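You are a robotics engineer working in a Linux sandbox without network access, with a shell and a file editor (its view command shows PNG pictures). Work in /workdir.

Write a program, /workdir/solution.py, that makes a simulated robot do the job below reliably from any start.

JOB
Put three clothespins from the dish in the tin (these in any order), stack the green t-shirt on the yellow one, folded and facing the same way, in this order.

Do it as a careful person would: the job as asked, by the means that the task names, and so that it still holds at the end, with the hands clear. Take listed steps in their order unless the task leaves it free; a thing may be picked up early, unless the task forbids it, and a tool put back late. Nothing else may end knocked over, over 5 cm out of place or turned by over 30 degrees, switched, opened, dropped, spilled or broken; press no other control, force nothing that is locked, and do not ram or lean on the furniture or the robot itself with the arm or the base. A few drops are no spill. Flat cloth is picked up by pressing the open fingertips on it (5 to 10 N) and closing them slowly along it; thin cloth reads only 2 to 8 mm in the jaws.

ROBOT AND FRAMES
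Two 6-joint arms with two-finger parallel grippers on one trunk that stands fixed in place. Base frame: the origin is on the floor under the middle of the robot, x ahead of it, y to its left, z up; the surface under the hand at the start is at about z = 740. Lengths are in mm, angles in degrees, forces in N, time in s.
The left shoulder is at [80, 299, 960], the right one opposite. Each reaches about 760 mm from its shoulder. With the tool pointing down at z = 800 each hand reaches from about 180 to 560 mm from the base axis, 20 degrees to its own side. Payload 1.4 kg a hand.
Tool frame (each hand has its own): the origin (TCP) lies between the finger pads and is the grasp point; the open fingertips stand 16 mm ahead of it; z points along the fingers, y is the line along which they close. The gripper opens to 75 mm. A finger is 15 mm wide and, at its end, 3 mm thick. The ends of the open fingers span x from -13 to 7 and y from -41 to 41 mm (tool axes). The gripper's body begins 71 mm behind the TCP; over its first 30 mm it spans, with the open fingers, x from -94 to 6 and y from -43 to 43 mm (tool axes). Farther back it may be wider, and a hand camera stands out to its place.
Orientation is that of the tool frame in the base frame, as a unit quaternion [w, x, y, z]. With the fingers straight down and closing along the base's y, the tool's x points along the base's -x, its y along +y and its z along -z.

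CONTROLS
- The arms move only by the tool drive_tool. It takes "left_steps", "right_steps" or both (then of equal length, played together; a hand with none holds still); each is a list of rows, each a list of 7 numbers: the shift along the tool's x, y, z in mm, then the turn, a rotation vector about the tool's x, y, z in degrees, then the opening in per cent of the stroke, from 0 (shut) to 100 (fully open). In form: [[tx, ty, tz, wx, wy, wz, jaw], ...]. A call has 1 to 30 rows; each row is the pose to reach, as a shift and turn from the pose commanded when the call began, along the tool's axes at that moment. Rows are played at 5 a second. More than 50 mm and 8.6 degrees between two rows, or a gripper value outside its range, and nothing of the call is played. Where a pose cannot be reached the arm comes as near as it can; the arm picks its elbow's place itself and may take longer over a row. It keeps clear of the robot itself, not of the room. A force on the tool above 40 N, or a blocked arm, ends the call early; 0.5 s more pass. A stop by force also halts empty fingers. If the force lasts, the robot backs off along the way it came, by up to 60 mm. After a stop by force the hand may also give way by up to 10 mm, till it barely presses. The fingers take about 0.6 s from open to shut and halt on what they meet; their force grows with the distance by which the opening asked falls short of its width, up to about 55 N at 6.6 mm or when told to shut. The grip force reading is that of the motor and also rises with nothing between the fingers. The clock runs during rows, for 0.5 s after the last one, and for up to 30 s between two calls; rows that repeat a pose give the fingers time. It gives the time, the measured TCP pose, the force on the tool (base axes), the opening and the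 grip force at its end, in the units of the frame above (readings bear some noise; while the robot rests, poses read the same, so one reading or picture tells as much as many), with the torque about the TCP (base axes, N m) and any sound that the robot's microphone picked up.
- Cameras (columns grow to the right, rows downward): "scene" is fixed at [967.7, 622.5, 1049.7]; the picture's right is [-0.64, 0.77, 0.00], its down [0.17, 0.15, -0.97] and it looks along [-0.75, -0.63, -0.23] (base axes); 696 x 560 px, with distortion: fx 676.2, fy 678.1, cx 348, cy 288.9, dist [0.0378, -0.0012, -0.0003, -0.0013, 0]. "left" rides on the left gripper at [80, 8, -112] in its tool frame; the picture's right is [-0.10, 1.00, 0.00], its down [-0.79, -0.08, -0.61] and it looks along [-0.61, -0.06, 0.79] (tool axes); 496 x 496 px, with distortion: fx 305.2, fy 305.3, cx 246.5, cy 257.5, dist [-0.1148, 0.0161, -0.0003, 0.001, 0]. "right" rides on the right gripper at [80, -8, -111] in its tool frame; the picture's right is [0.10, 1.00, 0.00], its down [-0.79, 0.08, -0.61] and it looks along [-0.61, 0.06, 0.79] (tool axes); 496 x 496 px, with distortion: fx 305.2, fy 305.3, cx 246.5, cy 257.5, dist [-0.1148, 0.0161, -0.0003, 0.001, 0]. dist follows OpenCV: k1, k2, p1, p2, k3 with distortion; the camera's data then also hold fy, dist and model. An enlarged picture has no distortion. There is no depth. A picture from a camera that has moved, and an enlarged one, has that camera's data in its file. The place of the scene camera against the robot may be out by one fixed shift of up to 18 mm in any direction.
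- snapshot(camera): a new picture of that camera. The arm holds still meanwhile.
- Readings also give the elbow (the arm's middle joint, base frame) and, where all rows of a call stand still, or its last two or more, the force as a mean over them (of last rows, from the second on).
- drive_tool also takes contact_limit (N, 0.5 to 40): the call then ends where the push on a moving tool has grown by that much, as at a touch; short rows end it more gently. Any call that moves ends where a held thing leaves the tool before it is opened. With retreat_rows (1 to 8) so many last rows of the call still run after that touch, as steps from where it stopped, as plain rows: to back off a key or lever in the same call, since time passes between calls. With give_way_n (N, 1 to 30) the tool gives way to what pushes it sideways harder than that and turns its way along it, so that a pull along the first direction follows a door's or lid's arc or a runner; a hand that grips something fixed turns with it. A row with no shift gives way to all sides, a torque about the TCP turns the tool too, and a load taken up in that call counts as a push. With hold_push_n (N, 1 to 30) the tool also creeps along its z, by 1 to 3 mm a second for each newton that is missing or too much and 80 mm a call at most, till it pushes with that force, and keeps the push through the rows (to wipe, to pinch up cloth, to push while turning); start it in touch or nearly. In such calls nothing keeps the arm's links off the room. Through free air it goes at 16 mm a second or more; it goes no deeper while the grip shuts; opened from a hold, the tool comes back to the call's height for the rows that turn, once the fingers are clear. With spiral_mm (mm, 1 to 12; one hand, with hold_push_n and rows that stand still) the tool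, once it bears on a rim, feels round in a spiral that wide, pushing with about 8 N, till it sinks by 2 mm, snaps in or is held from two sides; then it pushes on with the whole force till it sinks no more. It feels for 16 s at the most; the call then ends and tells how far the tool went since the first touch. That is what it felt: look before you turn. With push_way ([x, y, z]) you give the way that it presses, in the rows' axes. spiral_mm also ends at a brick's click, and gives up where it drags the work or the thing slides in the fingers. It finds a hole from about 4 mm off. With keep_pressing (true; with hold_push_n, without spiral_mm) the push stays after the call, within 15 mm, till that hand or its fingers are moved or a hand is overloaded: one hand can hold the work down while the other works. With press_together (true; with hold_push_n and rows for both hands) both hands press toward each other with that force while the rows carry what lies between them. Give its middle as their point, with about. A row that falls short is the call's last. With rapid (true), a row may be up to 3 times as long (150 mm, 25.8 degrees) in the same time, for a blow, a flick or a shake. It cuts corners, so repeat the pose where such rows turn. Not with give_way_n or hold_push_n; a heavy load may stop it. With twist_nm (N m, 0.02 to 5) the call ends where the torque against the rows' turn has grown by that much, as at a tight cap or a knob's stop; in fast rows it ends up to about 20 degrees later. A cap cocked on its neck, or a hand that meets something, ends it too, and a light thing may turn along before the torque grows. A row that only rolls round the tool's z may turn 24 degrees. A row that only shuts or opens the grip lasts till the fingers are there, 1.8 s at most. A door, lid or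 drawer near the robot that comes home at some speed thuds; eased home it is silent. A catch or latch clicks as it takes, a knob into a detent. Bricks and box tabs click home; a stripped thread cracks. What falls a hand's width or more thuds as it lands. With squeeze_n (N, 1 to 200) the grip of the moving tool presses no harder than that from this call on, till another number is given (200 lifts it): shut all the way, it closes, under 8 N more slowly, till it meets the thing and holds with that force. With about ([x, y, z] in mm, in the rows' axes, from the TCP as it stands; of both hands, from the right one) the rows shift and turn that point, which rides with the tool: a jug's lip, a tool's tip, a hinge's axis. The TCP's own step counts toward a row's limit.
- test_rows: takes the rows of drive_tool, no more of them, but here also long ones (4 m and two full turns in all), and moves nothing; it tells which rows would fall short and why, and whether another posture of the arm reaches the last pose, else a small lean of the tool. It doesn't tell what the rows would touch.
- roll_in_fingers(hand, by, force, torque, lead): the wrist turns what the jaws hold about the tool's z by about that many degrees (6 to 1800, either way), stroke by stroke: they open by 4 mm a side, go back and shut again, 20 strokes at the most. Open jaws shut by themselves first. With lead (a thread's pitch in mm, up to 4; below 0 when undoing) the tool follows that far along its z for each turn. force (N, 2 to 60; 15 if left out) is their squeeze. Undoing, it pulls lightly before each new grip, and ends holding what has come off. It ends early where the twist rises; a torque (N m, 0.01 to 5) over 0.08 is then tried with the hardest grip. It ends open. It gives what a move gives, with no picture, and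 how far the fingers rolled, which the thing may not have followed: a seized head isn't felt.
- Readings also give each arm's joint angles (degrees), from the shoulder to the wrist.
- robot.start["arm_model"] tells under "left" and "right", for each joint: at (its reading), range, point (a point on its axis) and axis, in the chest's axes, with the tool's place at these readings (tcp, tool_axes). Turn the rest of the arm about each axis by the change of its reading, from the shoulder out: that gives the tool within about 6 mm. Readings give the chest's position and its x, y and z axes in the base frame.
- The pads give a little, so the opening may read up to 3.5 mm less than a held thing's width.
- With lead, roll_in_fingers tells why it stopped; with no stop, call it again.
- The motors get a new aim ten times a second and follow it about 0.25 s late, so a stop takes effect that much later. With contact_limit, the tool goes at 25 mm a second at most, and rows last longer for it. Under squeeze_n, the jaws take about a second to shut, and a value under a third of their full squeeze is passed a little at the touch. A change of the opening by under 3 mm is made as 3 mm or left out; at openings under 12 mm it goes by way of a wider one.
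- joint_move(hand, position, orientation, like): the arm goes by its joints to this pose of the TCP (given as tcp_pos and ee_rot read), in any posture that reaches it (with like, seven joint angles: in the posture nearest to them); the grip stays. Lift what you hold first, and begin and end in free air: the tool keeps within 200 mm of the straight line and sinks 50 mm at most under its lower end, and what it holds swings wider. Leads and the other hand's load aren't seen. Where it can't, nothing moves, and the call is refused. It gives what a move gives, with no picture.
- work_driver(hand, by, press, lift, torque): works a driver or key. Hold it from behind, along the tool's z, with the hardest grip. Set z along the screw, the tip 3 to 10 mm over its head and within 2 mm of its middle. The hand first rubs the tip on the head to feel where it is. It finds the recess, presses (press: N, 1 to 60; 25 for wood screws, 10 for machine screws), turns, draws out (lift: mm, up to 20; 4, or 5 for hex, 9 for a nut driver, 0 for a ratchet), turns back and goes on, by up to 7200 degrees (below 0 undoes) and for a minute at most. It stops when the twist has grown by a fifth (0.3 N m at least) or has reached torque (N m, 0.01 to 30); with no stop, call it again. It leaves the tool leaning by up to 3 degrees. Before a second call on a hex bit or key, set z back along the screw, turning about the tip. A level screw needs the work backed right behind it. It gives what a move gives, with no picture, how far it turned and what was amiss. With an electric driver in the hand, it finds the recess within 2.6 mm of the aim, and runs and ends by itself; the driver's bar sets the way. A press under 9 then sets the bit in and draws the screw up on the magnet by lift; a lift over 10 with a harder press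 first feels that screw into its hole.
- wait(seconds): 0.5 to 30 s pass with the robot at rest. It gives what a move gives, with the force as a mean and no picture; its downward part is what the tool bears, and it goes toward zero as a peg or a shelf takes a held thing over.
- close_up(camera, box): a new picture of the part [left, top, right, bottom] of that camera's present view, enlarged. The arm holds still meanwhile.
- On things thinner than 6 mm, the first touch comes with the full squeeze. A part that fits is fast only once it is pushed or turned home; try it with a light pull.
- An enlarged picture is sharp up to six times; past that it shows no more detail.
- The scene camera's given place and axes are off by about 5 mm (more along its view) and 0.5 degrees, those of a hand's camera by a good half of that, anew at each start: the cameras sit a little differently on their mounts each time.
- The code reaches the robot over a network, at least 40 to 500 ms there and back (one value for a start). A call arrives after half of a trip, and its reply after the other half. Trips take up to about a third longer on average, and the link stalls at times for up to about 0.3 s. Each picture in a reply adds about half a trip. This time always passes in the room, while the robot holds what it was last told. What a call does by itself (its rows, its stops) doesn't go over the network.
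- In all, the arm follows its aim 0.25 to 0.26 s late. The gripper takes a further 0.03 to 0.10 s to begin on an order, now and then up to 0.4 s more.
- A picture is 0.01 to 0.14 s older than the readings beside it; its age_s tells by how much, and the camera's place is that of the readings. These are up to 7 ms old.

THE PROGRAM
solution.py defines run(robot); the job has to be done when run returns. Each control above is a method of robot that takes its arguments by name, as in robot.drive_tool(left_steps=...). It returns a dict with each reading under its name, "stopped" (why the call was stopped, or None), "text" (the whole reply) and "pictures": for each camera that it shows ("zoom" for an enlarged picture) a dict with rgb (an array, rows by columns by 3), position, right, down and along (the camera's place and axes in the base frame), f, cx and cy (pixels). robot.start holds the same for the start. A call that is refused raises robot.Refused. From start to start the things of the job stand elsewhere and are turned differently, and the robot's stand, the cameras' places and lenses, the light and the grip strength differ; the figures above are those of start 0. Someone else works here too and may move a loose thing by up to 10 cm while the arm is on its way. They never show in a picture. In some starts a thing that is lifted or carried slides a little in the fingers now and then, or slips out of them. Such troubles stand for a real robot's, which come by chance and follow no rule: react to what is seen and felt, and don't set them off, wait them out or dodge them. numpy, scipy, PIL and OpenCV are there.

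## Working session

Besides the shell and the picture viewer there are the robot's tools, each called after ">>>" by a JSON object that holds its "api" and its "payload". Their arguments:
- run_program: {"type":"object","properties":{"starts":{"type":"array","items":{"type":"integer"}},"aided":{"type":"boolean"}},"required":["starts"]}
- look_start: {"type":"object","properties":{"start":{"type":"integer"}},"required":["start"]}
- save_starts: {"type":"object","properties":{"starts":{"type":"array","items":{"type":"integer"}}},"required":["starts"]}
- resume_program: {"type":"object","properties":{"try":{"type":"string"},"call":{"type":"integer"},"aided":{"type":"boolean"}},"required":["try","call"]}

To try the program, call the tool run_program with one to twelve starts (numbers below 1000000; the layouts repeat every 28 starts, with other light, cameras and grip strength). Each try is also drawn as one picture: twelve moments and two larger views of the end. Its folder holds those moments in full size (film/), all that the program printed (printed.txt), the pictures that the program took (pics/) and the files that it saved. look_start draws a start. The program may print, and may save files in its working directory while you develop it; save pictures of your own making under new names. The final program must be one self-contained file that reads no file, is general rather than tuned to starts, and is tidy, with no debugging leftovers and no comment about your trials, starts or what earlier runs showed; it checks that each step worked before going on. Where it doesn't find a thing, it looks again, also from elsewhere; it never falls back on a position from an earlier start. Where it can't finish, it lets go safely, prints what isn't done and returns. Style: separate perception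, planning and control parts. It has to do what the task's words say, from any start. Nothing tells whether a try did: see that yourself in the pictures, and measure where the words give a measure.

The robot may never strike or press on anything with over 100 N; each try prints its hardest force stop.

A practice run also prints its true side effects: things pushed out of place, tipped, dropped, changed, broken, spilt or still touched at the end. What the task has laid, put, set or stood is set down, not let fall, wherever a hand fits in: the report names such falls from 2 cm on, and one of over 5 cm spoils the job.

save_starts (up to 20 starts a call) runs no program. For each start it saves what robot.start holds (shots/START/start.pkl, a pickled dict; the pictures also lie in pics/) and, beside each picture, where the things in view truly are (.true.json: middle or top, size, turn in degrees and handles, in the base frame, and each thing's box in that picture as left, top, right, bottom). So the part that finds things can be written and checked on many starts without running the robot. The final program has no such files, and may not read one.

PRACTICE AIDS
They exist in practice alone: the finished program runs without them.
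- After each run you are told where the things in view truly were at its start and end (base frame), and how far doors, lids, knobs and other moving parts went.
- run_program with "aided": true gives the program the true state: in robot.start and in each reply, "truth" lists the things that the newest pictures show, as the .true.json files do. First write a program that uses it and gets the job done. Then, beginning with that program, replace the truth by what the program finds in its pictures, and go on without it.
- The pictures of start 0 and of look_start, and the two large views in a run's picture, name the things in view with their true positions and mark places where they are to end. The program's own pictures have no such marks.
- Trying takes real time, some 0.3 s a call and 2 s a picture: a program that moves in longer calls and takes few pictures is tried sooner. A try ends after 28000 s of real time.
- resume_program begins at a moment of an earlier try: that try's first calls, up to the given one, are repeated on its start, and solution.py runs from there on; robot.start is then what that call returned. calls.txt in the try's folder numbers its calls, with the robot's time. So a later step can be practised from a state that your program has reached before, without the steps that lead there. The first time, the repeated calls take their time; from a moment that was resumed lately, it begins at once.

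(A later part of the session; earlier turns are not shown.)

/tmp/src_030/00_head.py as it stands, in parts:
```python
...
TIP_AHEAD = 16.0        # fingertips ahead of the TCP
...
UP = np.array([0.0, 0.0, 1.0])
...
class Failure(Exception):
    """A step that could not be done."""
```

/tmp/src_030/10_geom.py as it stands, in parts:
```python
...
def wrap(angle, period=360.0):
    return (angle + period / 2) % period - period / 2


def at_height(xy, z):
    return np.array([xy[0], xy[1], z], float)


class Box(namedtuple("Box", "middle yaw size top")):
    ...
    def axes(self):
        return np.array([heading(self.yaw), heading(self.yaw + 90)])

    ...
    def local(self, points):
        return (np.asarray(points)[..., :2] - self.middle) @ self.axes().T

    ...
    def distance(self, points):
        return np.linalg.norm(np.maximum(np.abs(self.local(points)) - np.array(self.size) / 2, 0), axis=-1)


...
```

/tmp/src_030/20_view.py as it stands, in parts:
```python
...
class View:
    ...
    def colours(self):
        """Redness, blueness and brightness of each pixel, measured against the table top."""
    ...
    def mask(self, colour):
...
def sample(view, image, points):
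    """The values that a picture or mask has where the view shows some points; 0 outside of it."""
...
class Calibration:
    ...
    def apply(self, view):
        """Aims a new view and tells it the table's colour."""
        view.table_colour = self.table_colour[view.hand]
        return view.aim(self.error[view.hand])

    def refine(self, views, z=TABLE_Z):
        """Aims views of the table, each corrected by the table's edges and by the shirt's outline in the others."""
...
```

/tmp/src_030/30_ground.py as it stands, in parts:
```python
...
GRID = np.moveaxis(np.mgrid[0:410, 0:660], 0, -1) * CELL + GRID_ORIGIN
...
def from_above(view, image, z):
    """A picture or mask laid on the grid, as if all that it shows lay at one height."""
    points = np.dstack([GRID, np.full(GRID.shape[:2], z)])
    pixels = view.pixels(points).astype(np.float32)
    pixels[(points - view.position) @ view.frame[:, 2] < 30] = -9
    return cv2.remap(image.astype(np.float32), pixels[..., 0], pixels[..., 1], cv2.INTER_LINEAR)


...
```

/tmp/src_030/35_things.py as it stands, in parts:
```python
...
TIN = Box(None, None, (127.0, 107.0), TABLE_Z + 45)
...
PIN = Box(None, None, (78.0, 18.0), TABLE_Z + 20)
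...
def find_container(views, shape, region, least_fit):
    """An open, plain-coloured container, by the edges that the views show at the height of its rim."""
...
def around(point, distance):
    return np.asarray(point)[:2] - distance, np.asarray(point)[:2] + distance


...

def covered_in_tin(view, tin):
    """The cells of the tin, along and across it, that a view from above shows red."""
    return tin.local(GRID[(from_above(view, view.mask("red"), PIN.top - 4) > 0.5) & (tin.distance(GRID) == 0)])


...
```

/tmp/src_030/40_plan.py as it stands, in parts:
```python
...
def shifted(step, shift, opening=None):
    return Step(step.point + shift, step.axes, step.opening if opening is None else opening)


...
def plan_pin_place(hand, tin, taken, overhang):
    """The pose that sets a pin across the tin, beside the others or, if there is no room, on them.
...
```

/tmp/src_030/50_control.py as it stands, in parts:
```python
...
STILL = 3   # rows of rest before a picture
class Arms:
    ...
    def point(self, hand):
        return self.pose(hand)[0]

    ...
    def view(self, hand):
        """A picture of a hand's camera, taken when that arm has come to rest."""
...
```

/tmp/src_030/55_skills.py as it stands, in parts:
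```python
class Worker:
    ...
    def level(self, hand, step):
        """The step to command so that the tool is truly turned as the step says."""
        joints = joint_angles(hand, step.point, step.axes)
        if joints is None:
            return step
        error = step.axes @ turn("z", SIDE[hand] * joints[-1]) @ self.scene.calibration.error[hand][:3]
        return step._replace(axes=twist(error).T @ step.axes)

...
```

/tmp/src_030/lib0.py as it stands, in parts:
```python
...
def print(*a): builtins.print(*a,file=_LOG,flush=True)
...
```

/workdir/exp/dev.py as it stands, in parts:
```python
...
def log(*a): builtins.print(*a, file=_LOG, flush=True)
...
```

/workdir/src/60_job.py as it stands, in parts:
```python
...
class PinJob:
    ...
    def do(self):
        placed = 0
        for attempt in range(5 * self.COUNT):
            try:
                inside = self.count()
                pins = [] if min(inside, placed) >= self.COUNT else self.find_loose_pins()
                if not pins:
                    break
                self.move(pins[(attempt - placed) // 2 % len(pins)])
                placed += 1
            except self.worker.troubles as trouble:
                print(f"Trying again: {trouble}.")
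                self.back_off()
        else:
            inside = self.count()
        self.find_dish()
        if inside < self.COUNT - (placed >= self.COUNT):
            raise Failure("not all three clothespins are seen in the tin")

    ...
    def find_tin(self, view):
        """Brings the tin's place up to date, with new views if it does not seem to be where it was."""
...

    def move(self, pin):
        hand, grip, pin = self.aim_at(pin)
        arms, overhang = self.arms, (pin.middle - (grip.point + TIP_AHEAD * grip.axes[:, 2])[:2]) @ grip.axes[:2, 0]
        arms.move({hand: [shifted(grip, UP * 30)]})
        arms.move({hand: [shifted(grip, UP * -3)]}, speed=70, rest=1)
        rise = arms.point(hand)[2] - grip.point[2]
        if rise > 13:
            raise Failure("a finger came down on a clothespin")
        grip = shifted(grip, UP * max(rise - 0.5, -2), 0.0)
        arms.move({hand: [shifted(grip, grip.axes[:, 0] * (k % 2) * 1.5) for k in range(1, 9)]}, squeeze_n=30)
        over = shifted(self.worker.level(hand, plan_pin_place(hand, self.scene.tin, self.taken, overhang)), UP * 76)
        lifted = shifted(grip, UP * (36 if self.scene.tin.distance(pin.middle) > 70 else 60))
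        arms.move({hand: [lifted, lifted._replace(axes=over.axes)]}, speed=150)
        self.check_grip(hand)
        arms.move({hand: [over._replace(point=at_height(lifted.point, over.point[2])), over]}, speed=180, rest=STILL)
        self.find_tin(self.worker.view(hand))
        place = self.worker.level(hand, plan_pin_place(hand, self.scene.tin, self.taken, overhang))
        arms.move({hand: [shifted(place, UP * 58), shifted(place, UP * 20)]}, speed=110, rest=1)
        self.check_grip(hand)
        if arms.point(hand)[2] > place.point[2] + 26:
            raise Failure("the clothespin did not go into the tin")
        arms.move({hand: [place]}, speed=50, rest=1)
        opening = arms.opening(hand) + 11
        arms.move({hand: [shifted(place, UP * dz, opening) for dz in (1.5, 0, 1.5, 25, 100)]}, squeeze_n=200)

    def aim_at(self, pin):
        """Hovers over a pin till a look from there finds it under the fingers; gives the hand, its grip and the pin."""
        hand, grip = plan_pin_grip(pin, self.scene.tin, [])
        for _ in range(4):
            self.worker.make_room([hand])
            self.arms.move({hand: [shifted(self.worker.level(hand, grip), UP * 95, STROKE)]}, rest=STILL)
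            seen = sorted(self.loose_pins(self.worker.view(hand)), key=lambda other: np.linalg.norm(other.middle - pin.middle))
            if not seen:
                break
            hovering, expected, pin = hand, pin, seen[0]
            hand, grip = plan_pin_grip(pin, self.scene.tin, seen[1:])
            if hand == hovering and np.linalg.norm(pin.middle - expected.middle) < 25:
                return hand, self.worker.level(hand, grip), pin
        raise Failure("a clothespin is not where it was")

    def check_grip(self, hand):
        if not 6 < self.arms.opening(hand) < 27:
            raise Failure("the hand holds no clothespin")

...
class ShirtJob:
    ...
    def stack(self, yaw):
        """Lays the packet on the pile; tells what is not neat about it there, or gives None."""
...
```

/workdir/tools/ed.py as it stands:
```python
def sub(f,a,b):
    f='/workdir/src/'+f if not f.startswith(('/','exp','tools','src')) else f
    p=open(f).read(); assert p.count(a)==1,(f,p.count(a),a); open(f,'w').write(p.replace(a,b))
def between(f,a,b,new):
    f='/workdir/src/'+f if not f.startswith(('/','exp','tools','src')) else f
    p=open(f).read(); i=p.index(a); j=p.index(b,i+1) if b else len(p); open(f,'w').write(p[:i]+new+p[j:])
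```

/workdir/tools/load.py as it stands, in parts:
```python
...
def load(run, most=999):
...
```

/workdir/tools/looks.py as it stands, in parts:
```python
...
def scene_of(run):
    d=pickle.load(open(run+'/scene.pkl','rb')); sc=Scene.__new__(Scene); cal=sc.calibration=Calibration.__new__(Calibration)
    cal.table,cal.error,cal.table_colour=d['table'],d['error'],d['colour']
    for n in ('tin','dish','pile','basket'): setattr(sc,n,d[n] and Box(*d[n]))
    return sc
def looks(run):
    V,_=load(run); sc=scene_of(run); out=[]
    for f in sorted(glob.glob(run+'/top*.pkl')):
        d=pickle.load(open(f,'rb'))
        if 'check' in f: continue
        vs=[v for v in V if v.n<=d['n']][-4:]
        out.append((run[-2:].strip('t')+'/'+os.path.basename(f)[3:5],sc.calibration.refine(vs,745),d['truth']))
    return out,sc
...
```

View /workdir/v/t.png

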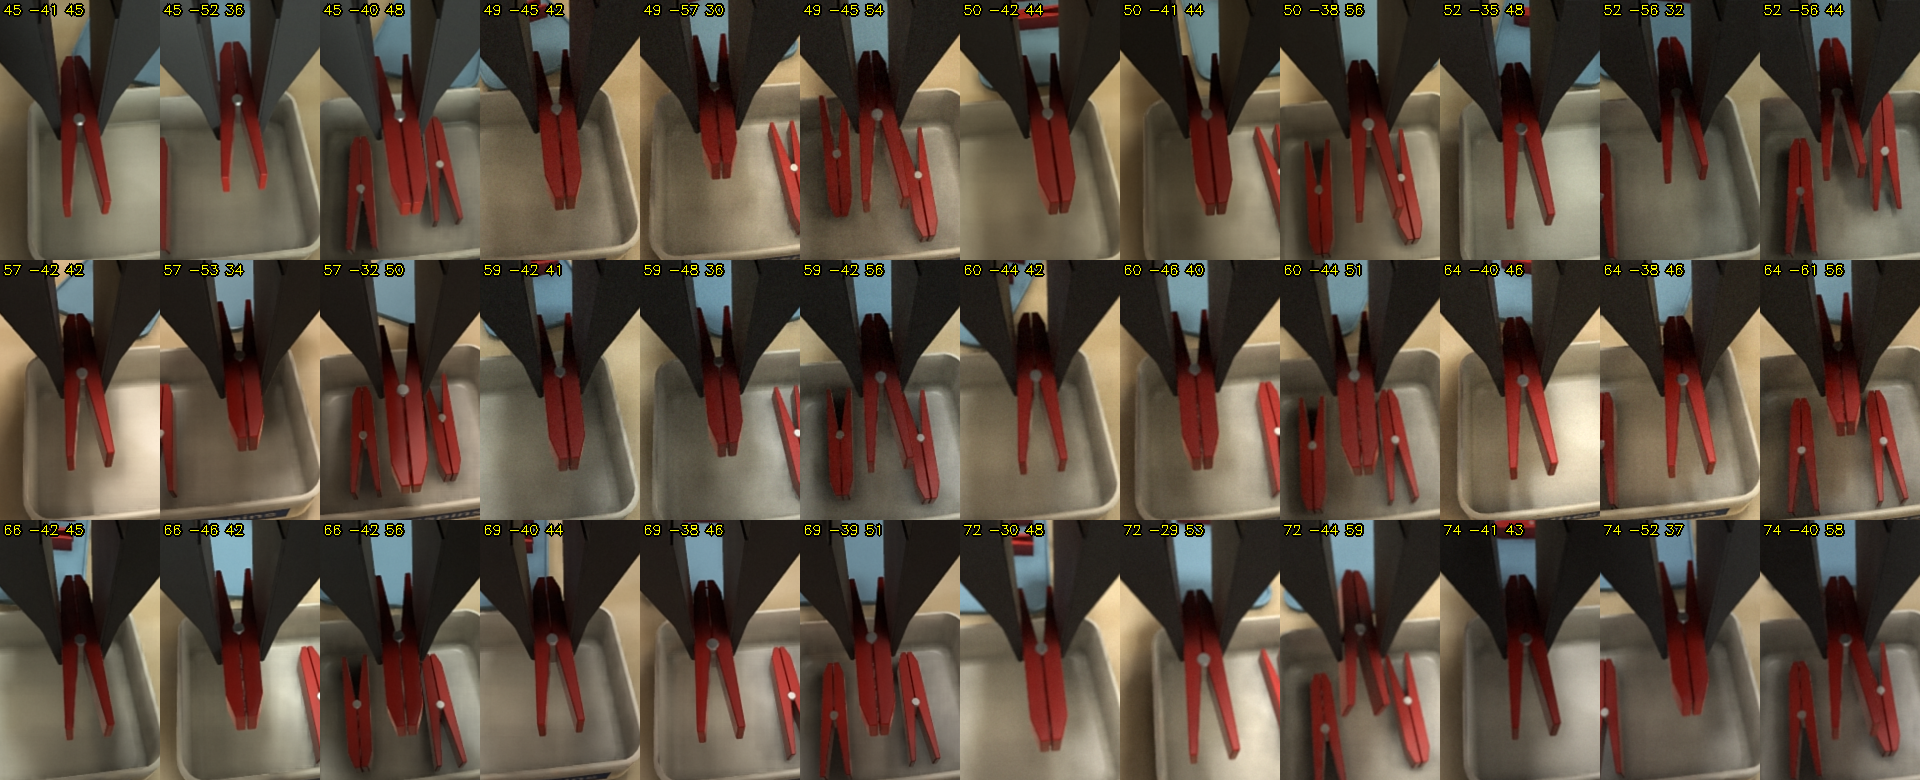

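```bash
cd /workdir; python3 - <<'E'
exec(open('tools/ed.py').read())
sub('src/35_things.py','''def covered_in_tin(view, tin):''','''def overhang_in_hand(view):
    """How far the middle of a held pin lies from the fingers toward the camera, by the end that shows between them."""
    along = np.arange(0.0, -75, -0.5)
    points = np.stack(np.broadcast_arrays(along[:, None], np.arange(-14, 15), TIP_AHEAD / 2), -1)
    red = sample(view, view.colours()[0] > 0.27, points @ view.axes.T + view.point).sum(1) >= 2
    ends = along[~red & (along < -15)]
    return np.clip(ends[0] + 45, -22, 22) if len(ends) else 0.0


def covered_in_tin(view, tin):''')
E
cat > /tmp/held2.py <<'E'
exec(open('/workdir/tools/load.py').read()); exec(open('/workdir/tools/looks.py').read())
D=[]
for R in sys.argv[1:]:
    V,_=load(R,most=34); sc=scene_of(R); hv=None
    calls=pickle.load(open(R+'/log.pkl','rb'))
    for v in V[12:]:
        if v.hand!='left': continue
        rep=[c[2] for c in calls[:v.n] if 'left_tcp_pos' in c[2]][-1]; w=rep['left_grip_width']
        if 6<w<27 and v.point[2]<900:
            va=sc.calibration.apply(v); tin_h=find_container([va],TIN,around(sc.tin.middle,130),0.3)
            o1=overhang_in_hand(va); va.position,va.frame=va.read_position,va.read_frame; o2=overhang_in_hand(va)
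            hv=(o1,o2); placed=np.array(calls[v.n+1][2]['left_tcp_pos'])
        elif hv and v.point[2]>950:
            va=sc.calibration.refine([v])[0]; tin=find_container([va],TIN,around(sc.tin.middle,130),0.3)
            if tin is None or tin_h is None: hv=None; continue
            tin=tin._replace(yaw=wrap(tin.yaw+90,180)-90)
            cov=tin.local(GRID[(from_above(va, va.mask("red"), PIN.top - 4) > 0.5) & (tin.distance(GRID) < 15)])
            al=tin.local(placed)[0]; c=cov[abs(cov[:,0]-al)<11]
            if len(c)>20:
                hi=np.percentile(c[:,1],99.5); rel=tin.local(placed)[1]-tin.local(tin_h.middle)[1]
                D.append((hv[0],hv[1],rel,hi-41,placed[2]))
            hv=None
D=np.array(D); np.save('/tmp/D.npy',D); print(D[np.argsort(D[:,1])])
E
timeout 570 python3 /tmp/held2.py runs/030_start{45,49,50,52,57,59,60,64,66,69,72,74} runs/029_start*; grep -n "def apply" -A8 src/20_view.py
```

```text
312:    def apply(self, view):
313-        """Aims a new view and tells it the table's colour."""
314-        view.table_colour = self.table_colour[view.hand]
315-        return view.aim(self.error[view.hand])
316-
317-    def refine(self, views, z=TABLE_Z):
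318-        """Aims views of the table, each corrected by the table's edges and by the shirt's outline in the others."""
319-        edges = [self._known_edges(self.apply(view)) for view in views]
320-        pairs = list(permutations([Outline(view) for view in views], 2)) if len(views) > 1 else []Traceback (most recent call last):
  File "/tmp/held2.py", line 12, in <module>
    hv=(o1,o2); placed=np.array(calls[v.n+1][2]['left_tcp_pos'])
                                ~~~~~~~~~~~~~~~^^^^^^^^^^^^^^^^
KeyError: 'left_tcp_pos'
```

```bash
cd /workdir; sed -i "s/placed=np.array(calls\[v.n+1\]\[2\]\['left_tcp_pos'\])/placed=np.array(calls[v.n+1][2].get('left_tcp_pos',[0,0,0]))/" /tmp/held2.py; timeout 570 python3 /tmp/held2.py runs/030_start{45,49,50,52,57,59,60,64,66,69,72,74} runs/029_start* | paste - - -
```

```text
[[-14.  -16.5  -0.1  25.  776.6]	 [-12.  -13.   -2.9  26.4 775. ]	 [-13.5 -11.5   4.9  27.1 768.4]
 [-13.5 -11.    5.9  27.1 770. ]	 [-15.5  -9.5  -1.5  -5.5 766.7]	 [ -8.   -8.5   3.1   5.2 761.9]
 [ -9.   -8.5   2.4   2.4 763.6]	 [-11.5  -7.5   3.9  12.6 763.2]	 [ -4.   -6.5  -0.1  -5.6 763.9]
 [ -2.   -5.   -0.6 -10.3 763.1]	 [ -1.5  -4.5  -0.1  -3.5 766.2]	 [ -5.5  -4.    5.3   6.9 764.4]
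 [ -5.   -1.5   2.3  -6.7 763. ]	 [ -1.   -1.    3.2  -4.3 763.2]	 [  0.   -1.    3.6  -4.9 763.7]
 [  0.   -1.    3.   -0.8 766.6]	 [-13.5  -1.    1.   27.  780.4]	 [ -1.   -0.5   0.8  -5.8 763.4]
 [  0.5   0.5   5.   -1.7 762.9]	 [  0.5   0.5   3.7  -3.8 766.4]	 [  0.    1.    0.3  -3.  767. ]
 [  0.5   1.   -0.7  -6.5 767.3]	 [  0.    1.   -0.4 -11.  763.1]	 [ -3.5   2.    0.1 -12.7 763. ]
 [  0.5   2.    3.3   1.1 765.7]	 [ -0.5   2.    3.6  -2.8 764. ]	 [  0.5   2.    3.6  -6.7 763.2]
 [  2.5   2.    5.3   0.8 762.7]	 [ -2.5   2.5   0.7  -3.8 763.1]	 [ -1.5   2.5   4.9  -7.7 766.3]
 [ -0.5   3.    3.8  -3.4 762.2]	 [ -1.    3.    3.9  -2.8 767.4]	 [  0.5   3.    5.7  -4.  764.4]
 [  2.    3.    0.3  -5.5 763.8]	 [ -1.5   3.    3.5   1.8 763.8]	 [ -1.    3.5   0.  -13.5 768.8]
 [  1.    3.5   2.5  -4.1 763.4]	 [  1.    3.5   4.1  -1.1 763.1]	 [  4.    4.   -0.2  -8.4 764.8]
 [  2.    4.5   4.3  -2.3 766.6]	 [  0.    4.5  -0.1  -1.8 766.5]	 [ -2.5   4.5  -0.1  -3.5 764.2]
 [ -1.    4.5  -1.9  -6.4 766.7]	 [  6.5   5.    3.   -6.5 764.3]	 [ -0.5   5.   -2.3  -9.  762.1]
 [  2.5   5.5   4.1  -1.9 765.5]	 [  7.    5.5   3.7  -4.2 764.3]	 [  5.5   5.5   0.2  -5.8 763.6]
 [  5.    6.   -1.4  -7.8 763.9]	 [ -3.5   6.5   1.   -4.3 763.9]	 [  2.    6.5   0.3  -8.8 764. ]
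 [  4.5   6.5   3.7  -5.3 764.3]	 [  4.5   7.    4.6  -3.  766.4]	 [  3.    7.   -0.3 -11.4 764.6]
 [  3.5   7.   -0.3  -5.4 767.4]	 [  2.    7.    0.9  -5.6 764.6]	 [  3.5   7.5  -0.5  -8.1 764.1]
 [  3.5   7.5   0.3  -3.6 764.6]	 [  1.5   7.5  -0.1  -5.2 763.7]	 [  1.    7.5  -0.2  -8.  766.6]
 [ -1.5   8.   -0.7  -7.4 763.7]	 [  8.    8.5  -1.9 -10.  765.2]	 [  4.5   8.5  -1.8 -11.5 763.4]
 [  5.    9.    4.7  -4.3 763.1]	 [  1.5  10.5   0.5  -3.  767.1]	 [ 10.   11.    2.7 -10.6 767.9]
 [ 11.   11.   -0.5  -7.7 767.5]	 [  0.   13.    4.2   2.  763.1]	 [  2.5  15.    1.7 -11.7 764.2]
 [ 11.   17.   -5.4 -23.  778.7]]		
```

```bash
cd /workdir; python3 - <<'E'
import numpy as np
D=np.load('/tmp/D.npy'); ok=abs(D[:,3])<15; d=D[ok]
for k in (0,1):
    A=np.c_[np.ones(len(d)),d[:,k],d[:,2]]; c=np.linalg.lstsq(A,d[:,3],rcond=None)[0]; print(c,np.std(d[:,3]-A@c))
    r=d[:,3]-(d[:,2]-d[:,k]); print('unit',r.mean(),r.std(),np.percentile(r,[0,5,95,100]))
print(np.std(d[:,3]-d[:,2]))
E
```

```text
[-6.42128294 -0.42691105  1.14753194] 3.277206892787185
unit -5.921520833187067 4.148146213830379 [-19.46667613 -14.05958494  -0.59149324   3.81604282]
[-5.45289219 -0.3208679   1.08984556] 3.414818691617845
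unit -3.054333333187067 4.855118297718356 [-14.71944795 -10.76378624   3.45164189  10.87512101]
3.805046206363111
```

```bash
cd /workdir; python3 - <<'E'
exec(open('tools/ed.py').read())
between('src/60_job.py','    def move(self, pin):','    def aim_at(self, pin):','''    def pick_up(self, pin):
        """Grips a pin and carries it over the tin; gives the hand."""
        arms = self.arms
        hand, grip, pin = self.aim_at(pin)
        arms.move({hand: [shifted(grip, UP * 30)]})
        arms.move({hand: [shifted(grip, UP * -3)]}, speed=70, rest=1)
        rise = arms.point(hand)[2] - grip.point[2]
        if rise > 13:
            raise Failure("a finger came down on a clothespin")
        grip = shifted(grip, UP * max(rise - 0.5, -2), 0.0)
        arms.move({hand: [shifted(grip, grip.axes[:, 0] * (k % 2) * 1.5) for k in range(1, 9)]}, squeeze_n=30)
        over = shifted(self.worker.level(hand, plan_pin_place(hand, self.scene.tin, self.taken, 0)), UP * 76)
        lifted = shifted(grip, UP * (36 if self.scene.tin.distance(pin.middle) > 70 else 60))
        arms.move({hand: [lifted, lifted._replace(axes=over.axes)]}, speed=150)
        self.check_grip(hand)
        arms.move({hand: [over._replace(point=at_height(lifted.point, over.point[2])), over]}, speed=180, rest=STILL)
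        return hand

    def put_in(self, hand):
        """Sets the held pin down in the tin; where it comes to rest too high, as on the rim, it is aimed anew."""
        arms = self.arms
        for too_high in (4, 4, 12):
            view = self.worker.view(hand)
            self.find_tin(view)
            place = self.worker.level(hand, plan_pin_place(hand, self.scene.tin, self.taken, overhang_in_hand(view)))
            arms.move({hand: [shifted(place, UP * 58), shifted(place, UP * 20)]}, speed=110, rest=1)
            self.check_grip(hand)
            if arms.point(hand)[2] < place.point[2] + 26:
                arms.move({hand: [place]}, speed=50, rest=1)
            if arms.point(hand)[2] < place.point[2] + too_high:
                opening = arms.opening(hand) + 11
                arms.move({hand: [shifted(place, UP * dz, opening) for dz in (1.5, 0, 1.5, 25, 100)]}, squeeze_n=200)
                return
            arms.move({hand: [shifted(place, UP * 76)]}, speed=110, rest=STILL)
        raise Failure("the clothespin did not go into the tin")

''')
sub('src/60_job.py','self.move(pins[(attempt - placed) // 2 % len(pins)])','self.put_in(self.pick_up(pins[(attempt - placed) // 2 % len(pins)]))')
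E
grep -n "def put_in" -B3 -A3 src/60_job.py; grep -n "def aim_at" src/60_job.py; grep -n "PRINT" runs/030_start74/log.txt | cut -c1-260; awk '/^#29[0-9] |^#3[01][0-9] |^#32[0-5] /{p=1} p{print} /^#325 /{exit}' runs/030_start74/log.txt | cut -c1-200 | grep -v "^FIT"
```

```text
91-        arms.move({hand: [over._replace(point=at_height(lifted.point, over.point[2])), over]}, speed=180, rest=STILL)
92-        return hand
93-
94:    def put_in(self, hand):
95-        """Sets the held pin down in the tin; where it comes to rest too high, as on the rim, it is aimed anew."""
96-        arms = self.arms
97-        for too_high in (4, 4, 12):
112:    def aim_at(self, pin):
278:PRINT Folding again: the green t-shirt is not folded to the pile's size.
322:PRINT Trying again: a move was stopped: left hand out of reach, approached as far as the arm can.
334:PRINT Trying again: a move was stopped: left hand out of reach, approached as far as the arm can.
336:PRINT Could not set down: a move was stopped: left hand out of reach, approached as far as the arm can.
338:PRINT Could not set down: a move was stopped: left hand out of reach, approached as far as the arm can.
340:PRINT The left hand is not clear: a move was stopped: stopped in row 2 (left hand): the arm was blocked (arm near the other arm); the commanded pose is now the measured one.
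#290 t=556.3 real=2018 take_lowest/shut r5 L [440.  48. 991.] w2.9 F1 
LENGTH 300
#291 t=561.8 real=2067 do/spread r23 L [ 470.  143. 1270.] w2.7 F5 R [ 470.  -81. 1268.] w3.1 F2 
#292 t=562.9 real=2079 spread/stretch r1 L [ 470.  169. 1269.] w2.7 F4 R [ 469. -107. 1266.] w3.1 F5 
#293 t=564.0 real=2090 spread/stretch r1 L [ 469.  180. 1269.] w2.7 F5 R [ 470. -118. 1268.] w3.1 F3 
#294 t=565.0 real=2102 spread/stretch r1 L [ 470.  191. 1269.] w2.7 F3 R [ 470. -128. 1268.] w3.1 F4 
TAUT 316 None
#295 t=570.8 real=2161 spread/lay_toward r24 L [325. 152. 770.] w2.9 F2 R [ 325. -150.  773.] w2.9 F3 
#296 t=573.2 real=2185 lay_toward/let_go r8 L [316. 156. 940.] w35.8 F3 R [ 311. -156.  943.] w35.8 F2 
#297 t=576.5 real=2188 do/look_at_shirt r12 L [ 290.  166. 1058.] w74.5 F2 R [ 291. -103. 1060.] w74.9 F2 
#300 t=579.9 real=2193 do/look_at_shirt r7 L [ 482.  164. 1048.] w74.5 F5 R [ 481. -103. 1051.] w74.9 F2 
LOOK 18 do call 302 area 54664 middle [386.  -25.4] emblem 1148 None
FLAT 0 1 [ 109.9 -172.6] 31 83.3
FLAT 270 1 [ 109.1 -207.4] 36 11.0
FLAT 0 0 [ 468.3 -207.5] 96 75.0
FLAT 270 3 [ 108.9 -206.5] 36 11.0
HOLD hem
#303 t=585.3 real=2201 spread/pinch r13 L [503. -50. 906.] w40.3 F10 R [ 349. -173.  906.] w40.0 F3 
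PRINT Trying again: a move was stopped: left hand out of reach, approached as far as the arm can.
#304 t=586.8 real=2202 recover/put_down r3 L [504. -50. 959.] w40.3 F10 
#305 t=588.2 real=2203 recover/put_down r3 R [ 349. -172.  958.] w40.0 F2 
#306 t=591.3 real=2206 do/look_at_shirt r11 L [ 293.  167. 1062.] w75.1 F1 R [ 293. -103. 1059.] w75.1 F1 
#309 t=594.5 real=2212 do/look_at_shirt r7 L [ 478.  164. 1049.] w75.1 F2 R [ 477. -105. 1051.] w75.1 F6 
LOOK 19 do call 311 area 54572 middle [385.6 -25.2] emblem 1140 None
FLAT 0 1 [ 110.7 -172.5] 31 83.0
FLAT 270 1 [ 107.9 -206.6] 36 11.0
FLAT 0 0 [ 478.3 -205. ] 99 75.3
FLAT 270 3 [ 107.6 -206.3] 36 11.0
HOLD hem
#312 t=600.2 real=2222 spread/pinch r13 L [504. -52. 835.] w40.0 F1 R [ 349. -174.  836.] w40.0 F1 
PRINT Trying again: a move was stopped: left hand out of reach, approached as far as the arm can.
#313 t=601.7 real=2224 recover/put_down r4 L [503. -51. 905.] w40.0 F2 
PRINT Could not set down: a move was stopped: left hand out of reach, approached as far as the arm can.
#314 t=602.9 real=2225 recover/put_down r3 L [503. -51. 907.] w40.0 F2 
PRINT Could not set down: a move was stopped: left hand out of reach, approached as far as the arm can.
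#315 t=604.1 real=2227 do/recover r24 L [503. -51. 907.] w50.0 F3 stopped in row 2 (left hand): the arm was blocked (arm near the other arm); the commanded pose is now the measured one
PRINT The left hand is not clear: a move was stopped: stopped in row 2 (left hand): the arm was blocked (arm near the other arm); the commanded pose is now the measured one.
#316 t=607.5 real=2230 do/recover r13 R [ 300. -386. 1000.] w73.1 F5 
#317 t=610.6 real=2233 do/look_at_shirt r11 L [ 290.  165. 1058.] w74.5 F1 R [ 290. -104. 1059.] w73.1 F1 
#320 t=613.9 real=2238 do/look_at_shirt r7 L [ 482.  164. 1053.] w74.5 F6 R [ 476. -105. 1050.] w73.1 F5 
LOOK 20 do call 322 area 54564 middle [385.5 -25.8] emblem 1160 None
#323 t=618.7 real=2246 pinch/make_room r7 L [ 302.  431. 1002.] w74.5 F4 
#324 t=621.3 real=2248 hang_up/pinch r9 R [515. -78. 839.] w40.0 F2 
HOVER right [524.5 -70.1] [2. 4. 6.]
PINCH right [527.  -65.8] 14 0.0
#326 t=623.6 real=2252 pinch/press_and_close r4 R [525. -71. 760.] w40.0 F11 
#327 t=625.6 real=2266 press_and_close/shut r6 R [523. -69. 767.] w3.2 F6 
#328 t=629.5 real=2298 spread/hang_up r15 R [ 446.  -39. 1277.] w3.2 F7 
#329 t=633.4 real=2318 take_lowest/find_lowest r15 L [ 302.   90. 1027.] w74.5 F2 
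LOW 803.9000000000001 [ 446.3  -39.3 1277.9]
#331 t=636.0 real=2332 take_lowest/find_lowest r6 R [ 448.  -39. 1388.] w3.2 F5 
#332 t=638.5 real=2343 spread/take_lowest r8 L [300. -23. 966.] w74.5 F3 
#334 t=642.0 real=2360 spread/take_lowest r11 L [397. 102. 964.] w74.5 F3 
#336 t=644.8 real=2375 spread/take_lowest r7 L [336.  59. 965.] w74.5 F2 
CORNER [433.    0.1 909. ] holder [ 448.5  -38.6 1388.3] None
#338 t=648.2 real=2392 spread/take_lowest r8 L [438.  -2. 912.] w74.5 F3 
#339 t=650.1 real=2401 take_lowest/shut r5 L [439.  -4. 913.] w9.7 F1 
LENGTH 481
#340 t=653.0 real=2420 do/spread r10 L [ 471.  198. 1270.] w2.3 F3 R [ 469. -134. 1270.] w3.1 F4 
#341 t=654.2 real=2427 spread/stretch r2 L [ 471.  262. 1270.] w2.5 F3 R [ 469. -198. 1273.] w3.1 F2 
#342 t=655.2 real=2433 spread/stretch r1 L [ 471.  271. 1269.] w2.5 F3 R [ 469. -208. 1271.] w3.1 F4 
#343 t=656.3 real=2439 spread/stretch r1 L [ 472.  280. 1267.] w2.5 F7 R [ 469. -217. 1271.] w3.1 F5 
TAUT 494 None
#344 t=661.8 real=2470 spread/lay_toward r23 L [322. 203. 775.] w2.3 F3 R [ 324. -160.  774.] w2.9 F3 
#345 t=664.3 real=2483 lay_toward/let_go r8 L [316. 202. 942.] w36.4 F4 R [ 313. -160.  943.] w35.8 F4 
#346 t=667.5 real=2489 do/look_at_shirt r12 L [ 292.  165. 1061.] w75.1 F2 R [ 291. -106. 1060.] w74.9 F1 
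#349 t=670.8 real=2493 do/look_at_shirt r7 L [ 483.  164. 1052.] w75.1 F5 R [ 479. -109. 1052.] w74.9 F5 
LOOK 22 do call 351 area 86524 middle [439.4  17.1] emblem 0 None
FLAT 0 1 [213.3 -33.8] 15 47.2
FLAT 270 1 [183.9 126.4] -22 15.8
FLAT 0 0 [525.  177.9] -120 41.3
FLAT 270 3 [183.9 126.5] -22 15.8
HOLD corner
#352 t=676.0 real=2501 pinch/make_room r7 L [298. 430. 999.] w75.1 F2 
#353 t=679.0 real=2504 hang_up/pinch r11 R [583.  78. 825.] w39.8 F4 
HOVER right [611.  102.5] [ 4.  4. 12.]
PINCH right [615.2 106.8] 53 0.0
#355 t=681.3 real=2509 pinch/press_and_close r4 R [610.  99. 766.] w39.8 F10 
#356 t=683.4 real=2522 press_and_close/shut r6 R [607.  97. 771.] w3.4 F6 
#357 t=687.6 real=2575 spread/hang_up r17 R [ 450.  -37. 1406.] w3.2 F2 
#358 t=691.5 real=2598 take_lowest/find_lowest r15 L [ 305.   86. 1028.] w75.1 F2 
LOW 881.8 [ 450.   -37.5 1412.8]
#360 t=693.6 real=2609 take_lowest/find_lowest r4 R [ 450.  -38. 1451.] w3.2 F5 
#361 t=696.1 real=2620 spread/take_lowest r8 L [299. -23. 964.] w75.1 F3 
#363 t=699.7 real=2634 spread/take_lowest r11 L [397. 101. 965.] w75.1 F2 
#365 t=702.4 real=2645 spread/take_lowest r7 L [338.  59. 964.] w75.1 F2 
CORNER [455.5   2.6 953. ] holder [ 449.9  -38.5 1451. ] None
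#367 t=705.7 real=2658 spread/take_lowest r8 L [460.   0. 956.] w75.1 F3 
#368 t=708.1 real=2667 take_lowest/shut r5 L [460.  -1. 955.] w2.3 F1 
LENGTH 500
#369 t=711.1 real=2684 do/spread r10 L [ 472.  198. 1270.] w2.3 F4 R [ 470. -133. 1270.] w3.2 F6 
#370 t=712.3 real=2694 spread/stretch r2 L [ 471.  271. 1269.] w2.3 F5 R [ 468. -208. 1273.] w3.2 F4 
#371 t=713.3 real=2700 spread/stretch r1 L [ 471.  280. 1268.] w2.3 F4 R [ 469. -217. 1272.] w3.2 F2 
#372 t=714.4 real=2706 spread/stretch r1 L [ 471.  288. 1269.] w2.3 F4 R [ 469. -226. 1271.] w3.2 F4 
TAUT 510 None
#373 t=720.1 real=2739 spread/lay_toward r23 L [324. 204. 775.] w2.3 F2 R [ 323. -160.  775.] w3.1 F5 
#374 t=722.6 real=2750 lay_toward/let_go r8 L [315. 202. 944.] w36.4 F2 R [ 315. -159.  944.] w36.0 F2 
#375 t=725.8 real=2753 do/look_at_shirt r12 L [ 292.  166. 1061.] w75.1 F2 R [ 292. -104. 1060.] w74.9 F1 
#378 t=729.1 real=2757 do/look_at_shirt r7 L [ 483.  166. 1052.] w75.1 F5 R [ 479. -107. 1052.] w74.9 F3 
LOOK 24 do call 380 area 87900 middle [446.3   6. ] emblem 44 None
FLAT 0 1 [206.5 -31.5] 8 48.8
FLAT 270 1 [182.2  92.9] -17 15.8
FLAT 0 0 [478.4 192.7] -103 40.7
FLAT 270 3 [182.2  92.9] -17 15.8
HOLD sleeves
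#381 t=738.5 real=2769 spread/pinch r14 L [591. 110. 838.] w40.1 F1 R [ 342. -175.  837.] w40.0 F1 
HOVER right [ 333.5 -201. ] [-4. 10.  0.]
HOVER left [613.  104.5] [ 2. -6. 12.]
PINCH right [ 335.3 -175.6] 4 0.0
PINCH left [615.7  99.2] 29 0.0
#384 t=742.4 real=2779 pinch/press_and_close r4 L [612. 100. 764.] w40.1 F7 R [ 337. -177.  759.] w40.0 F10 
#385 t=744.4 real=2796 press_and_close/shut r6 L [608.  99. 770.] w4.1 F8 R [ 336. -176.  769.] w4.7 F5 
#386 t=747.1 real=2817 spread/lift r9 L [ 472.  159. 1002.] w4.1 F8 R [ 469. -101. 1001.] w4.5 F7 
#387 t=749.1 real=2832 do/spread r6 L [ 471.  172. 1250.] w4.1 F3 R [ 469. -108. 1249.] w4.5 F5 
#388 t=750.2 real=2837 spread/stretch r1 L [ 471.  182. 1250.] w4.1 F5 R [ 469. -117. 1250.] w4.5 F6 
#389 t=751.2 real=2842 spread/stretch r1 L [ 470.  192. 1249.] w4.1 F2 R [ 470. -129. 1250.] w4.5 F3 
#390 t=752.3 real=2848 spread/stretch r1 L [ 471.  204. 1250.] w4.1 F3 R [ 469. -142. 1250.] w4.5 F6 
#391 t=753.4 real=2854 spread/stretch r1 L [ 472.  215. 1249.] w4.1 F2 R [ 469. -153. 1249.] w4.5 F4 
#392 t=754.4 real=2859 spread/stretch r1 L [ 472.  227. 1250.] w4.1 F4 R [ 469. -165. 1250.] w4.5 F3 
#393 t=755.5 real=2865 spread/stretch r1 L [ 471.  238. 1251.] w4.1 F4 R [ 468. -178. 1251.] w4.5 F4 
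#394 t=756.5 real=2871 spread/stretch r1 L [ 470.  250. 1249.] w4.1 F6 R [ 468. -188. 1252.] w4.5 F5 
#395 t=757.6 real=2876 spread/stretch r1 L [ 470.  262. 1250.] w4.1 F4 R [ 468. -198. 1250.] w4.5 F3 
#396 t=758.6 real=2882 spread/stretch r1 L [ 470.  270. 1250.] w4.1 F5 R [ 468. -207. 1252.] w4.5 F4 
TAUT 472 None
#397 t=764.0 real=2911 spread/lay_toward r22 L [306. 202. 775.] w4.1 F3 R [ 308. -159.  774.] w4.5 F2 
#398 t=766.4 real=2928 lay_toward/let_go r8 L [300. 202. 943.] w36.2 F2 R [ 298. -158.  942.] w36.5 F2 
#399 t=768.7 real=2931 do/look_at_shirt r7 L [ 292.  166. 1060.] w74.7 F1 R [ 289. -105. 1060.] w75.1 F1 
#402 t=771.9 real=2936 do/look_at_shirt r7 L [ 480.  164. 1050.] w74.7 F5 R [ 481. -106. 1054.] w75.1 F5 
LOOK 25 do call 404 area 86140 middle [418.   39.7] emblem 0 None
FLAT 0 1 [145.    5.4] 6 44.6
FLAT 270 1 [131.2  51.3] -3 4.4
FLAT 0 0 [359.4 258.9] -80 39.8
FLAT 270 3 [131.2  51.4] -3 4.4
HOLD hem
#405 t=777.0 real=2942 spread/pinch r9 L [544. 178. 836.] w39.8 F4 R [ 520. -111.  838.] w40.0 F2 
HOVER left [550.7 178.7] [ 8. -6.  4.]
HOVER right [ 530.8 -102.9] [4. 2. 4.]
PINCH left [559.5 173.4] 12 0.0
PINCH right [ 535.2 -100.6] 17 0.0
#408 t=779.8 real=2948 pinch/press_and_close r4 L [559. 173. 759.] w39.6 F13 R [ 533. -104.  760.] w40.0 F10 
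#409 t=781.9 real=2965 press_and_close/shut r6 L [557. 171. 765.] w5.2 F2 R [ 532. -102.  766.] w2.7 F2 
#410 t=783.9 real=2989 spread/lift r6 L [489. 188. 998.] w5.0 F6 R [ 490.  -33. 1000.] w2.7 F7 
#411 t=786.0 real=3009 do/spread r6 L [ 342.  161. 1188.] w5.0 F4 R [ 344.  -59. 1192.] w2.7 F5 
#412 t=787.1 real=3019 spread/stretch r1 L [ 343.  168. 1189.] w5.0 F1 R [ 343.  -67. 1191.] w2.7 F6 
#413 t=788.1 real=3029 spread/stretch r1 L [ 344.  180. 1190.] w5.0 F3 R [ 342.  -79. 1191.] w2.7 F1 
#414 t=789.2 real=3037 spread/stretch r1 L [ 344.  193. 1190.] w5.0 F5 R [ 340.  -90. 1190.] w2.7 F6 
#415 t=790.3 real=3044 spread/stretch r1 L [ 343.  203. 1191.] w5.0 F6 R [ 341.  -99. 1192.] w2.7 F5 
#416 t=791.4 real=3049 spread/stretch r1 L [ 343.  210. 1192.] w5.0 F5 R [ 342. -106. 1193.] w2.7 F4 
TAUT 311 None
#417 t=797.3 real=3079 spread/lay_away r25 L [606. 248. 773.] w5.0 F7 R [653. -38. 769.] w2.5 F10 
#418 t=800.0 real=3094 lay_away/let_go r9 L [553. 261. 936.] w30.1 F1 R [592. -34. 936.] w29.5 F11 
#419 t=802.8 real=3099 do/look_at_shirt r10 L [ 292.  164. 1061.] w75.1 F1 R [ 290. -105. 1062.] w75.1 F2 
#422 t=806.1 real=3105 do/look_at_shirt r7 L [ 481.  168. 1052.] w75.1 F8 R [ 479. -105. 1050.] w75.1 F8 
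LOOK 26 do call 424 area 135020 middle [452.3  57.8] emblem 0 None
FLAT 0 1 [243.8   6.6] 12 8.5
FLAT 270 1 [243.1   0.6] 13 6.0
#425 t=810.7 real=3111 pinch/make_room r8 R [ 299. -386. 1002.] w75.1 F5 
#426 t=813.5 real=3113 fold_in/pinch r10 L [585. 246. 837.] w27.9 F1 
HOVER left [598.8 250.4] [ 6. -6.  8.]
PINCH left [605.4 245.2] 21 0.0
#428 t=815.8 real=3118 pinch/press_and_close r4 L [600. 243. 761.] w27.7 F11 
#429 t=817.8 real=3129 press_and_close/shut r6 L [601. 240. 766.] w3.1 F2 
#430 t=820.1 real=3141 fold_in/fold_over r7 L [627. 123. 776.] w3.1 F8 
#431 t=822.8 real=3153 fold_over/let_go r9 L [585. 108. 943.] w19.1 F2 
#432 t=825.7 real=3157 pinch/make_room r10 L [ 301.  430. 1000.] w74.5 F4 
#433 t=829.7 real=3162 fold_in/pinch r16 R [624. -42. 826.] w28.3 F1 
HOVER right [663.5 -44.6] [ 0. 10. 12.]
PINCH right [663.8 -34.3] 50 0.0
#435 t=832.0 real=3167 pinch/press_and_close r4 R [656. -36. 764.] w28.3 F4 
#436 t=834.0 real=3180 press_and_close/shut r6 R [653. -37. 772.] w2.2 F11 
#437 t=836.3 real=3192 fold_in/fold_over r7 R [630.  73. 780.] w2.2 F10 
#438 t=839.0 real=3203 fold_over/let_go r9 R [553.  85. 945.] w19.1 F5 
#439 t=842.0 real=3206 fold_sides/look_at_shirt r11 L [ 292.  166. 1062.] w74.5 F2 R [ 290. -104. 1059.] w75.1 F1 
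#442 t=845.3 real=3210 fold_sides/look_at_shirt r7 L [ 481.  166. 1052.] w74.5 F3 R [ 481. -103. 1051.] w75.1 F5 
LOOK 27 fold_sides call 444 area 102472 middle [433.6  58.2] emblem 0 None
NECK 7 None
#445 t=850.0 real=3216 pinch/make_room r8 R [ 300. -385. 1000.] w75.1 F1 
#446 t=852.8 real=3218 fold_in/pinch r10 L [313. 220. 837.] w36.2 F1 
HOVER left [314.6 225.1] [ 6. -4.  0.]
PINCH left [321.3 221.9] 4 0.0
#448 t=855.0 real=3224 pinch/press_and_close r4 L [322. 220. 758.] w36.2 F11 
#449 t=857.1 real=3238 press_and_close/shut r6 L [321. 219. 768.] w3.4 F4 
#450 t=859.4 real=3258 fold_in/fold_over r7 L [332.  38. 774.] w3.4 F6 
#451 t=861.8 real=3270 fold_over/let_go r8 L [333.  11. 946.] w24.5 F4 
#452 t=864.6 real=3272 pinch/make_room r9 L [298. 432. 999.] w75.1 F6 
#453 t=867.7 real=3275 fold_in/pinch r11 R [ 392. -130.  838.] w36.4 F1 
HOVER right [ 392.2 -128.5] [2. 6. 0.]
PINCH right [ 394.6 -122.1] 2 0.0
#455 t=869.9 real=3282 pinch/press_and_close r4 R [ 395. -124.  758.] w36.4 F10 
#456 t=872.0 real=3294 press_and_close/shut r6 R [ 395. -122.  767.] w3.6 F4 
#457 t=874.2 real=3304 fold_in/fold_over r7 R [338.   6. 774.] w3.6 F2 
#458 t=876.6 real=3314 fold_over/let_go r8 R [328.  29. 940.] w23.6 F4 
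#459 t=879.3 real=3316 fold_in_again/look_at_shirt r9 L [ 291.  167. 1063.] w75.1 F2 R [ 290. -105. 1060.] w74.5 F3 
#462 t=882.5 real=3320 fold_in_again/look_at_shirt r7 L [ 481.  167. 1050.] w75.1 F2 R [ 479. -106. 1051.] w74.5 F4 
LOOK 28 fold_in_again call 464 area 76196 middle [454.9  57. ] emblem 0 None
#465 t=888.1 real=3327 fold_hem/pinch r13 L [606. 189. 830.] w46.1 F1 R [624.   6. 824.] w45.5 F5 
HOVER left [631.2 165.2] [0. 2. 6.]
HOVER right [657.2  40.8] [ 2. -4. 12.]
PINCH left [632.  167.9] 46 0.0
PINCH right [635.8  41.2] 53 0.0
#468 t=891.0 real=3333 pinch/press_and_close r4 L [631. 172. 762.] w46.1 F8 R [635.  30. 765.] w45.5 F10 
#469 t=893.0 real=3346 press_and_close/shut r6 L [625. 173. 770.] w2.9 F6 R [631.  29. 773.] w4.7 F7 
#470 t=896.8 real=3372 fold_hem/fold_over r14 L [321. 100. 790.] w2.9 F4 R [363. -30. 793.] w3.2 F5 
#471 t=899.5 real=3389 fold_over/let_go r9 L [275. 149. 952.] w23.9 F3 R [341. -92. 959.] w24.1 F3 
#472 t=903.3 real=3393 stack/look_at_shirt r15 L [ 291.  165. 1061.] w74.9 F2 R [ 292. -103. 1060.] w75.1 F2 
#475 t=906.7 real=3398 stack/look_at_shirt r7 L [ 482.  166. 1051.] w74.9 F6 R [ 481. -106. 1050.] w75.1 F4 
LOOK 29 stack call 477 area 37044 middle [357.2  38.5] emblem 0 None
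#478 t=910.6 real=3404 views_of_pile/make_room r7 L [ 302.  431. 1001.] w74.9 F3 
#479 t=913.1 real=3407 views_of_pile/view_from r8 R [ 349. -299. 1003.] w75.1 F3 
#481 t=915.8 real=3410 views_of_pile/view_from r6 R [ 463. -228.  971.] w75.1 F7 
#483 t=918.5 real=3413 views_of_pile/view_from r7 R [ 534. -300.  934.] w75.1 F4 
#485 t=921.3 real=3417 views_of_pile/view_from r7 R [ 463. -368.  972.] w75.1 F4 
SHIFT [-0.  0.] [ 426. -298.] 2.5 145.15798400340216 208.8335008289831 None
#487 t=927.7 real=3425 turn_onto_pile/pinch r18 L [421. 149. 836.] w49.0 F2 R [457. -51. 835.] w49.0 F2 
HOVER left [426.7 127.4] [ 0. -2.  0.]
HOVER right [453.1 -25.5] [ 4. -2.  2.]
PINCH left [427.6 126. ] 28 0.0
PINCH right [457.5 -27.1] 30 0.0
#490 t=930.5 real=3436 pinch/press_and_close r4 L [426. 131. 761.] w49.0 F13 R [459. -36. 761.] w49.1 F15 
#491 t=932.6 real=3453 press_and_close/shut r6 L [425. 130. 770.] w6.3 F1 R [457. -36. 769.] w8.1 F6 
#492 t=935.9 real=3481 stack/turn_onto_pile r12 L [ 310.  109. 1060.] w6.3 F5 R [ 348.  -59. 1060.] w8.1 F6 
#494 t=943.3 real=3552 stack/turn_onto_pile r30 L [ 371. -215.  838.] w6.1 F3 R [ 376. -386.  841.] w7.9 F3 
#495 t=944.5 real=3565 stack/turn_onto_pile r2 L [ 354. -220.  821.] w6.1 F9 R [ 352. -389.  812.] w7.9 F3 
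#496 t=947.2 real=3587 turn_onto_pile/let_go r9 L [ 300. -174.  982.] w30.1 F7 R [ 309. -432.  979.] w29.9 F5 
#497 t=951.2 real=3592 views_of_pile/make_room r16 L [301. 430. 998.] w75.1 F5 
#498 t=954.7 real=3596 views_of_pile/view_from r13 R [ 352. -302. 1002.] w74.9 F2 
#500 t=957.3 real=3600 views_of_pile/view_from r6 R [ 464. -228.  971.] w74.9 F4 
#502 t=960.1 real=3605 views_of_pile/view_from r7 R [ 536. -296.  932.] w74.9 F7 
#504 t=962.8 real=3608 views_of_pile/view_from r7 R [ 468. -366.  972.] w74.9 F1 
LOOK 31 check_stack call 505 area 39240 middle [ 431.  -291.3] emblem 3024 None
EDGE 12.0 [-3.2  5.6] [211.4 197.7] pile [ 426. -298.] 2.5
SHAPE [70. 53. 15. 36.] [211.4 197.7] turn 0 jut 8.0 fill 0.94 print 3024.0 [-50.9   7.5]
CHECK None SWAY set()
#506 t=966.0 real=3614 <lambda>/final_views r5 R [ 365. -303. 1012.] w74.9 F6 
#509 t=970.0 real=3619 <lambda>/final_views r11 R [419. -98. 902.] w74.9 F4 
FINAL None None
#512 t=973.5 real=3623 run/make_room r8 R [ 297. -385. 1002.] w74.9 F4 
```

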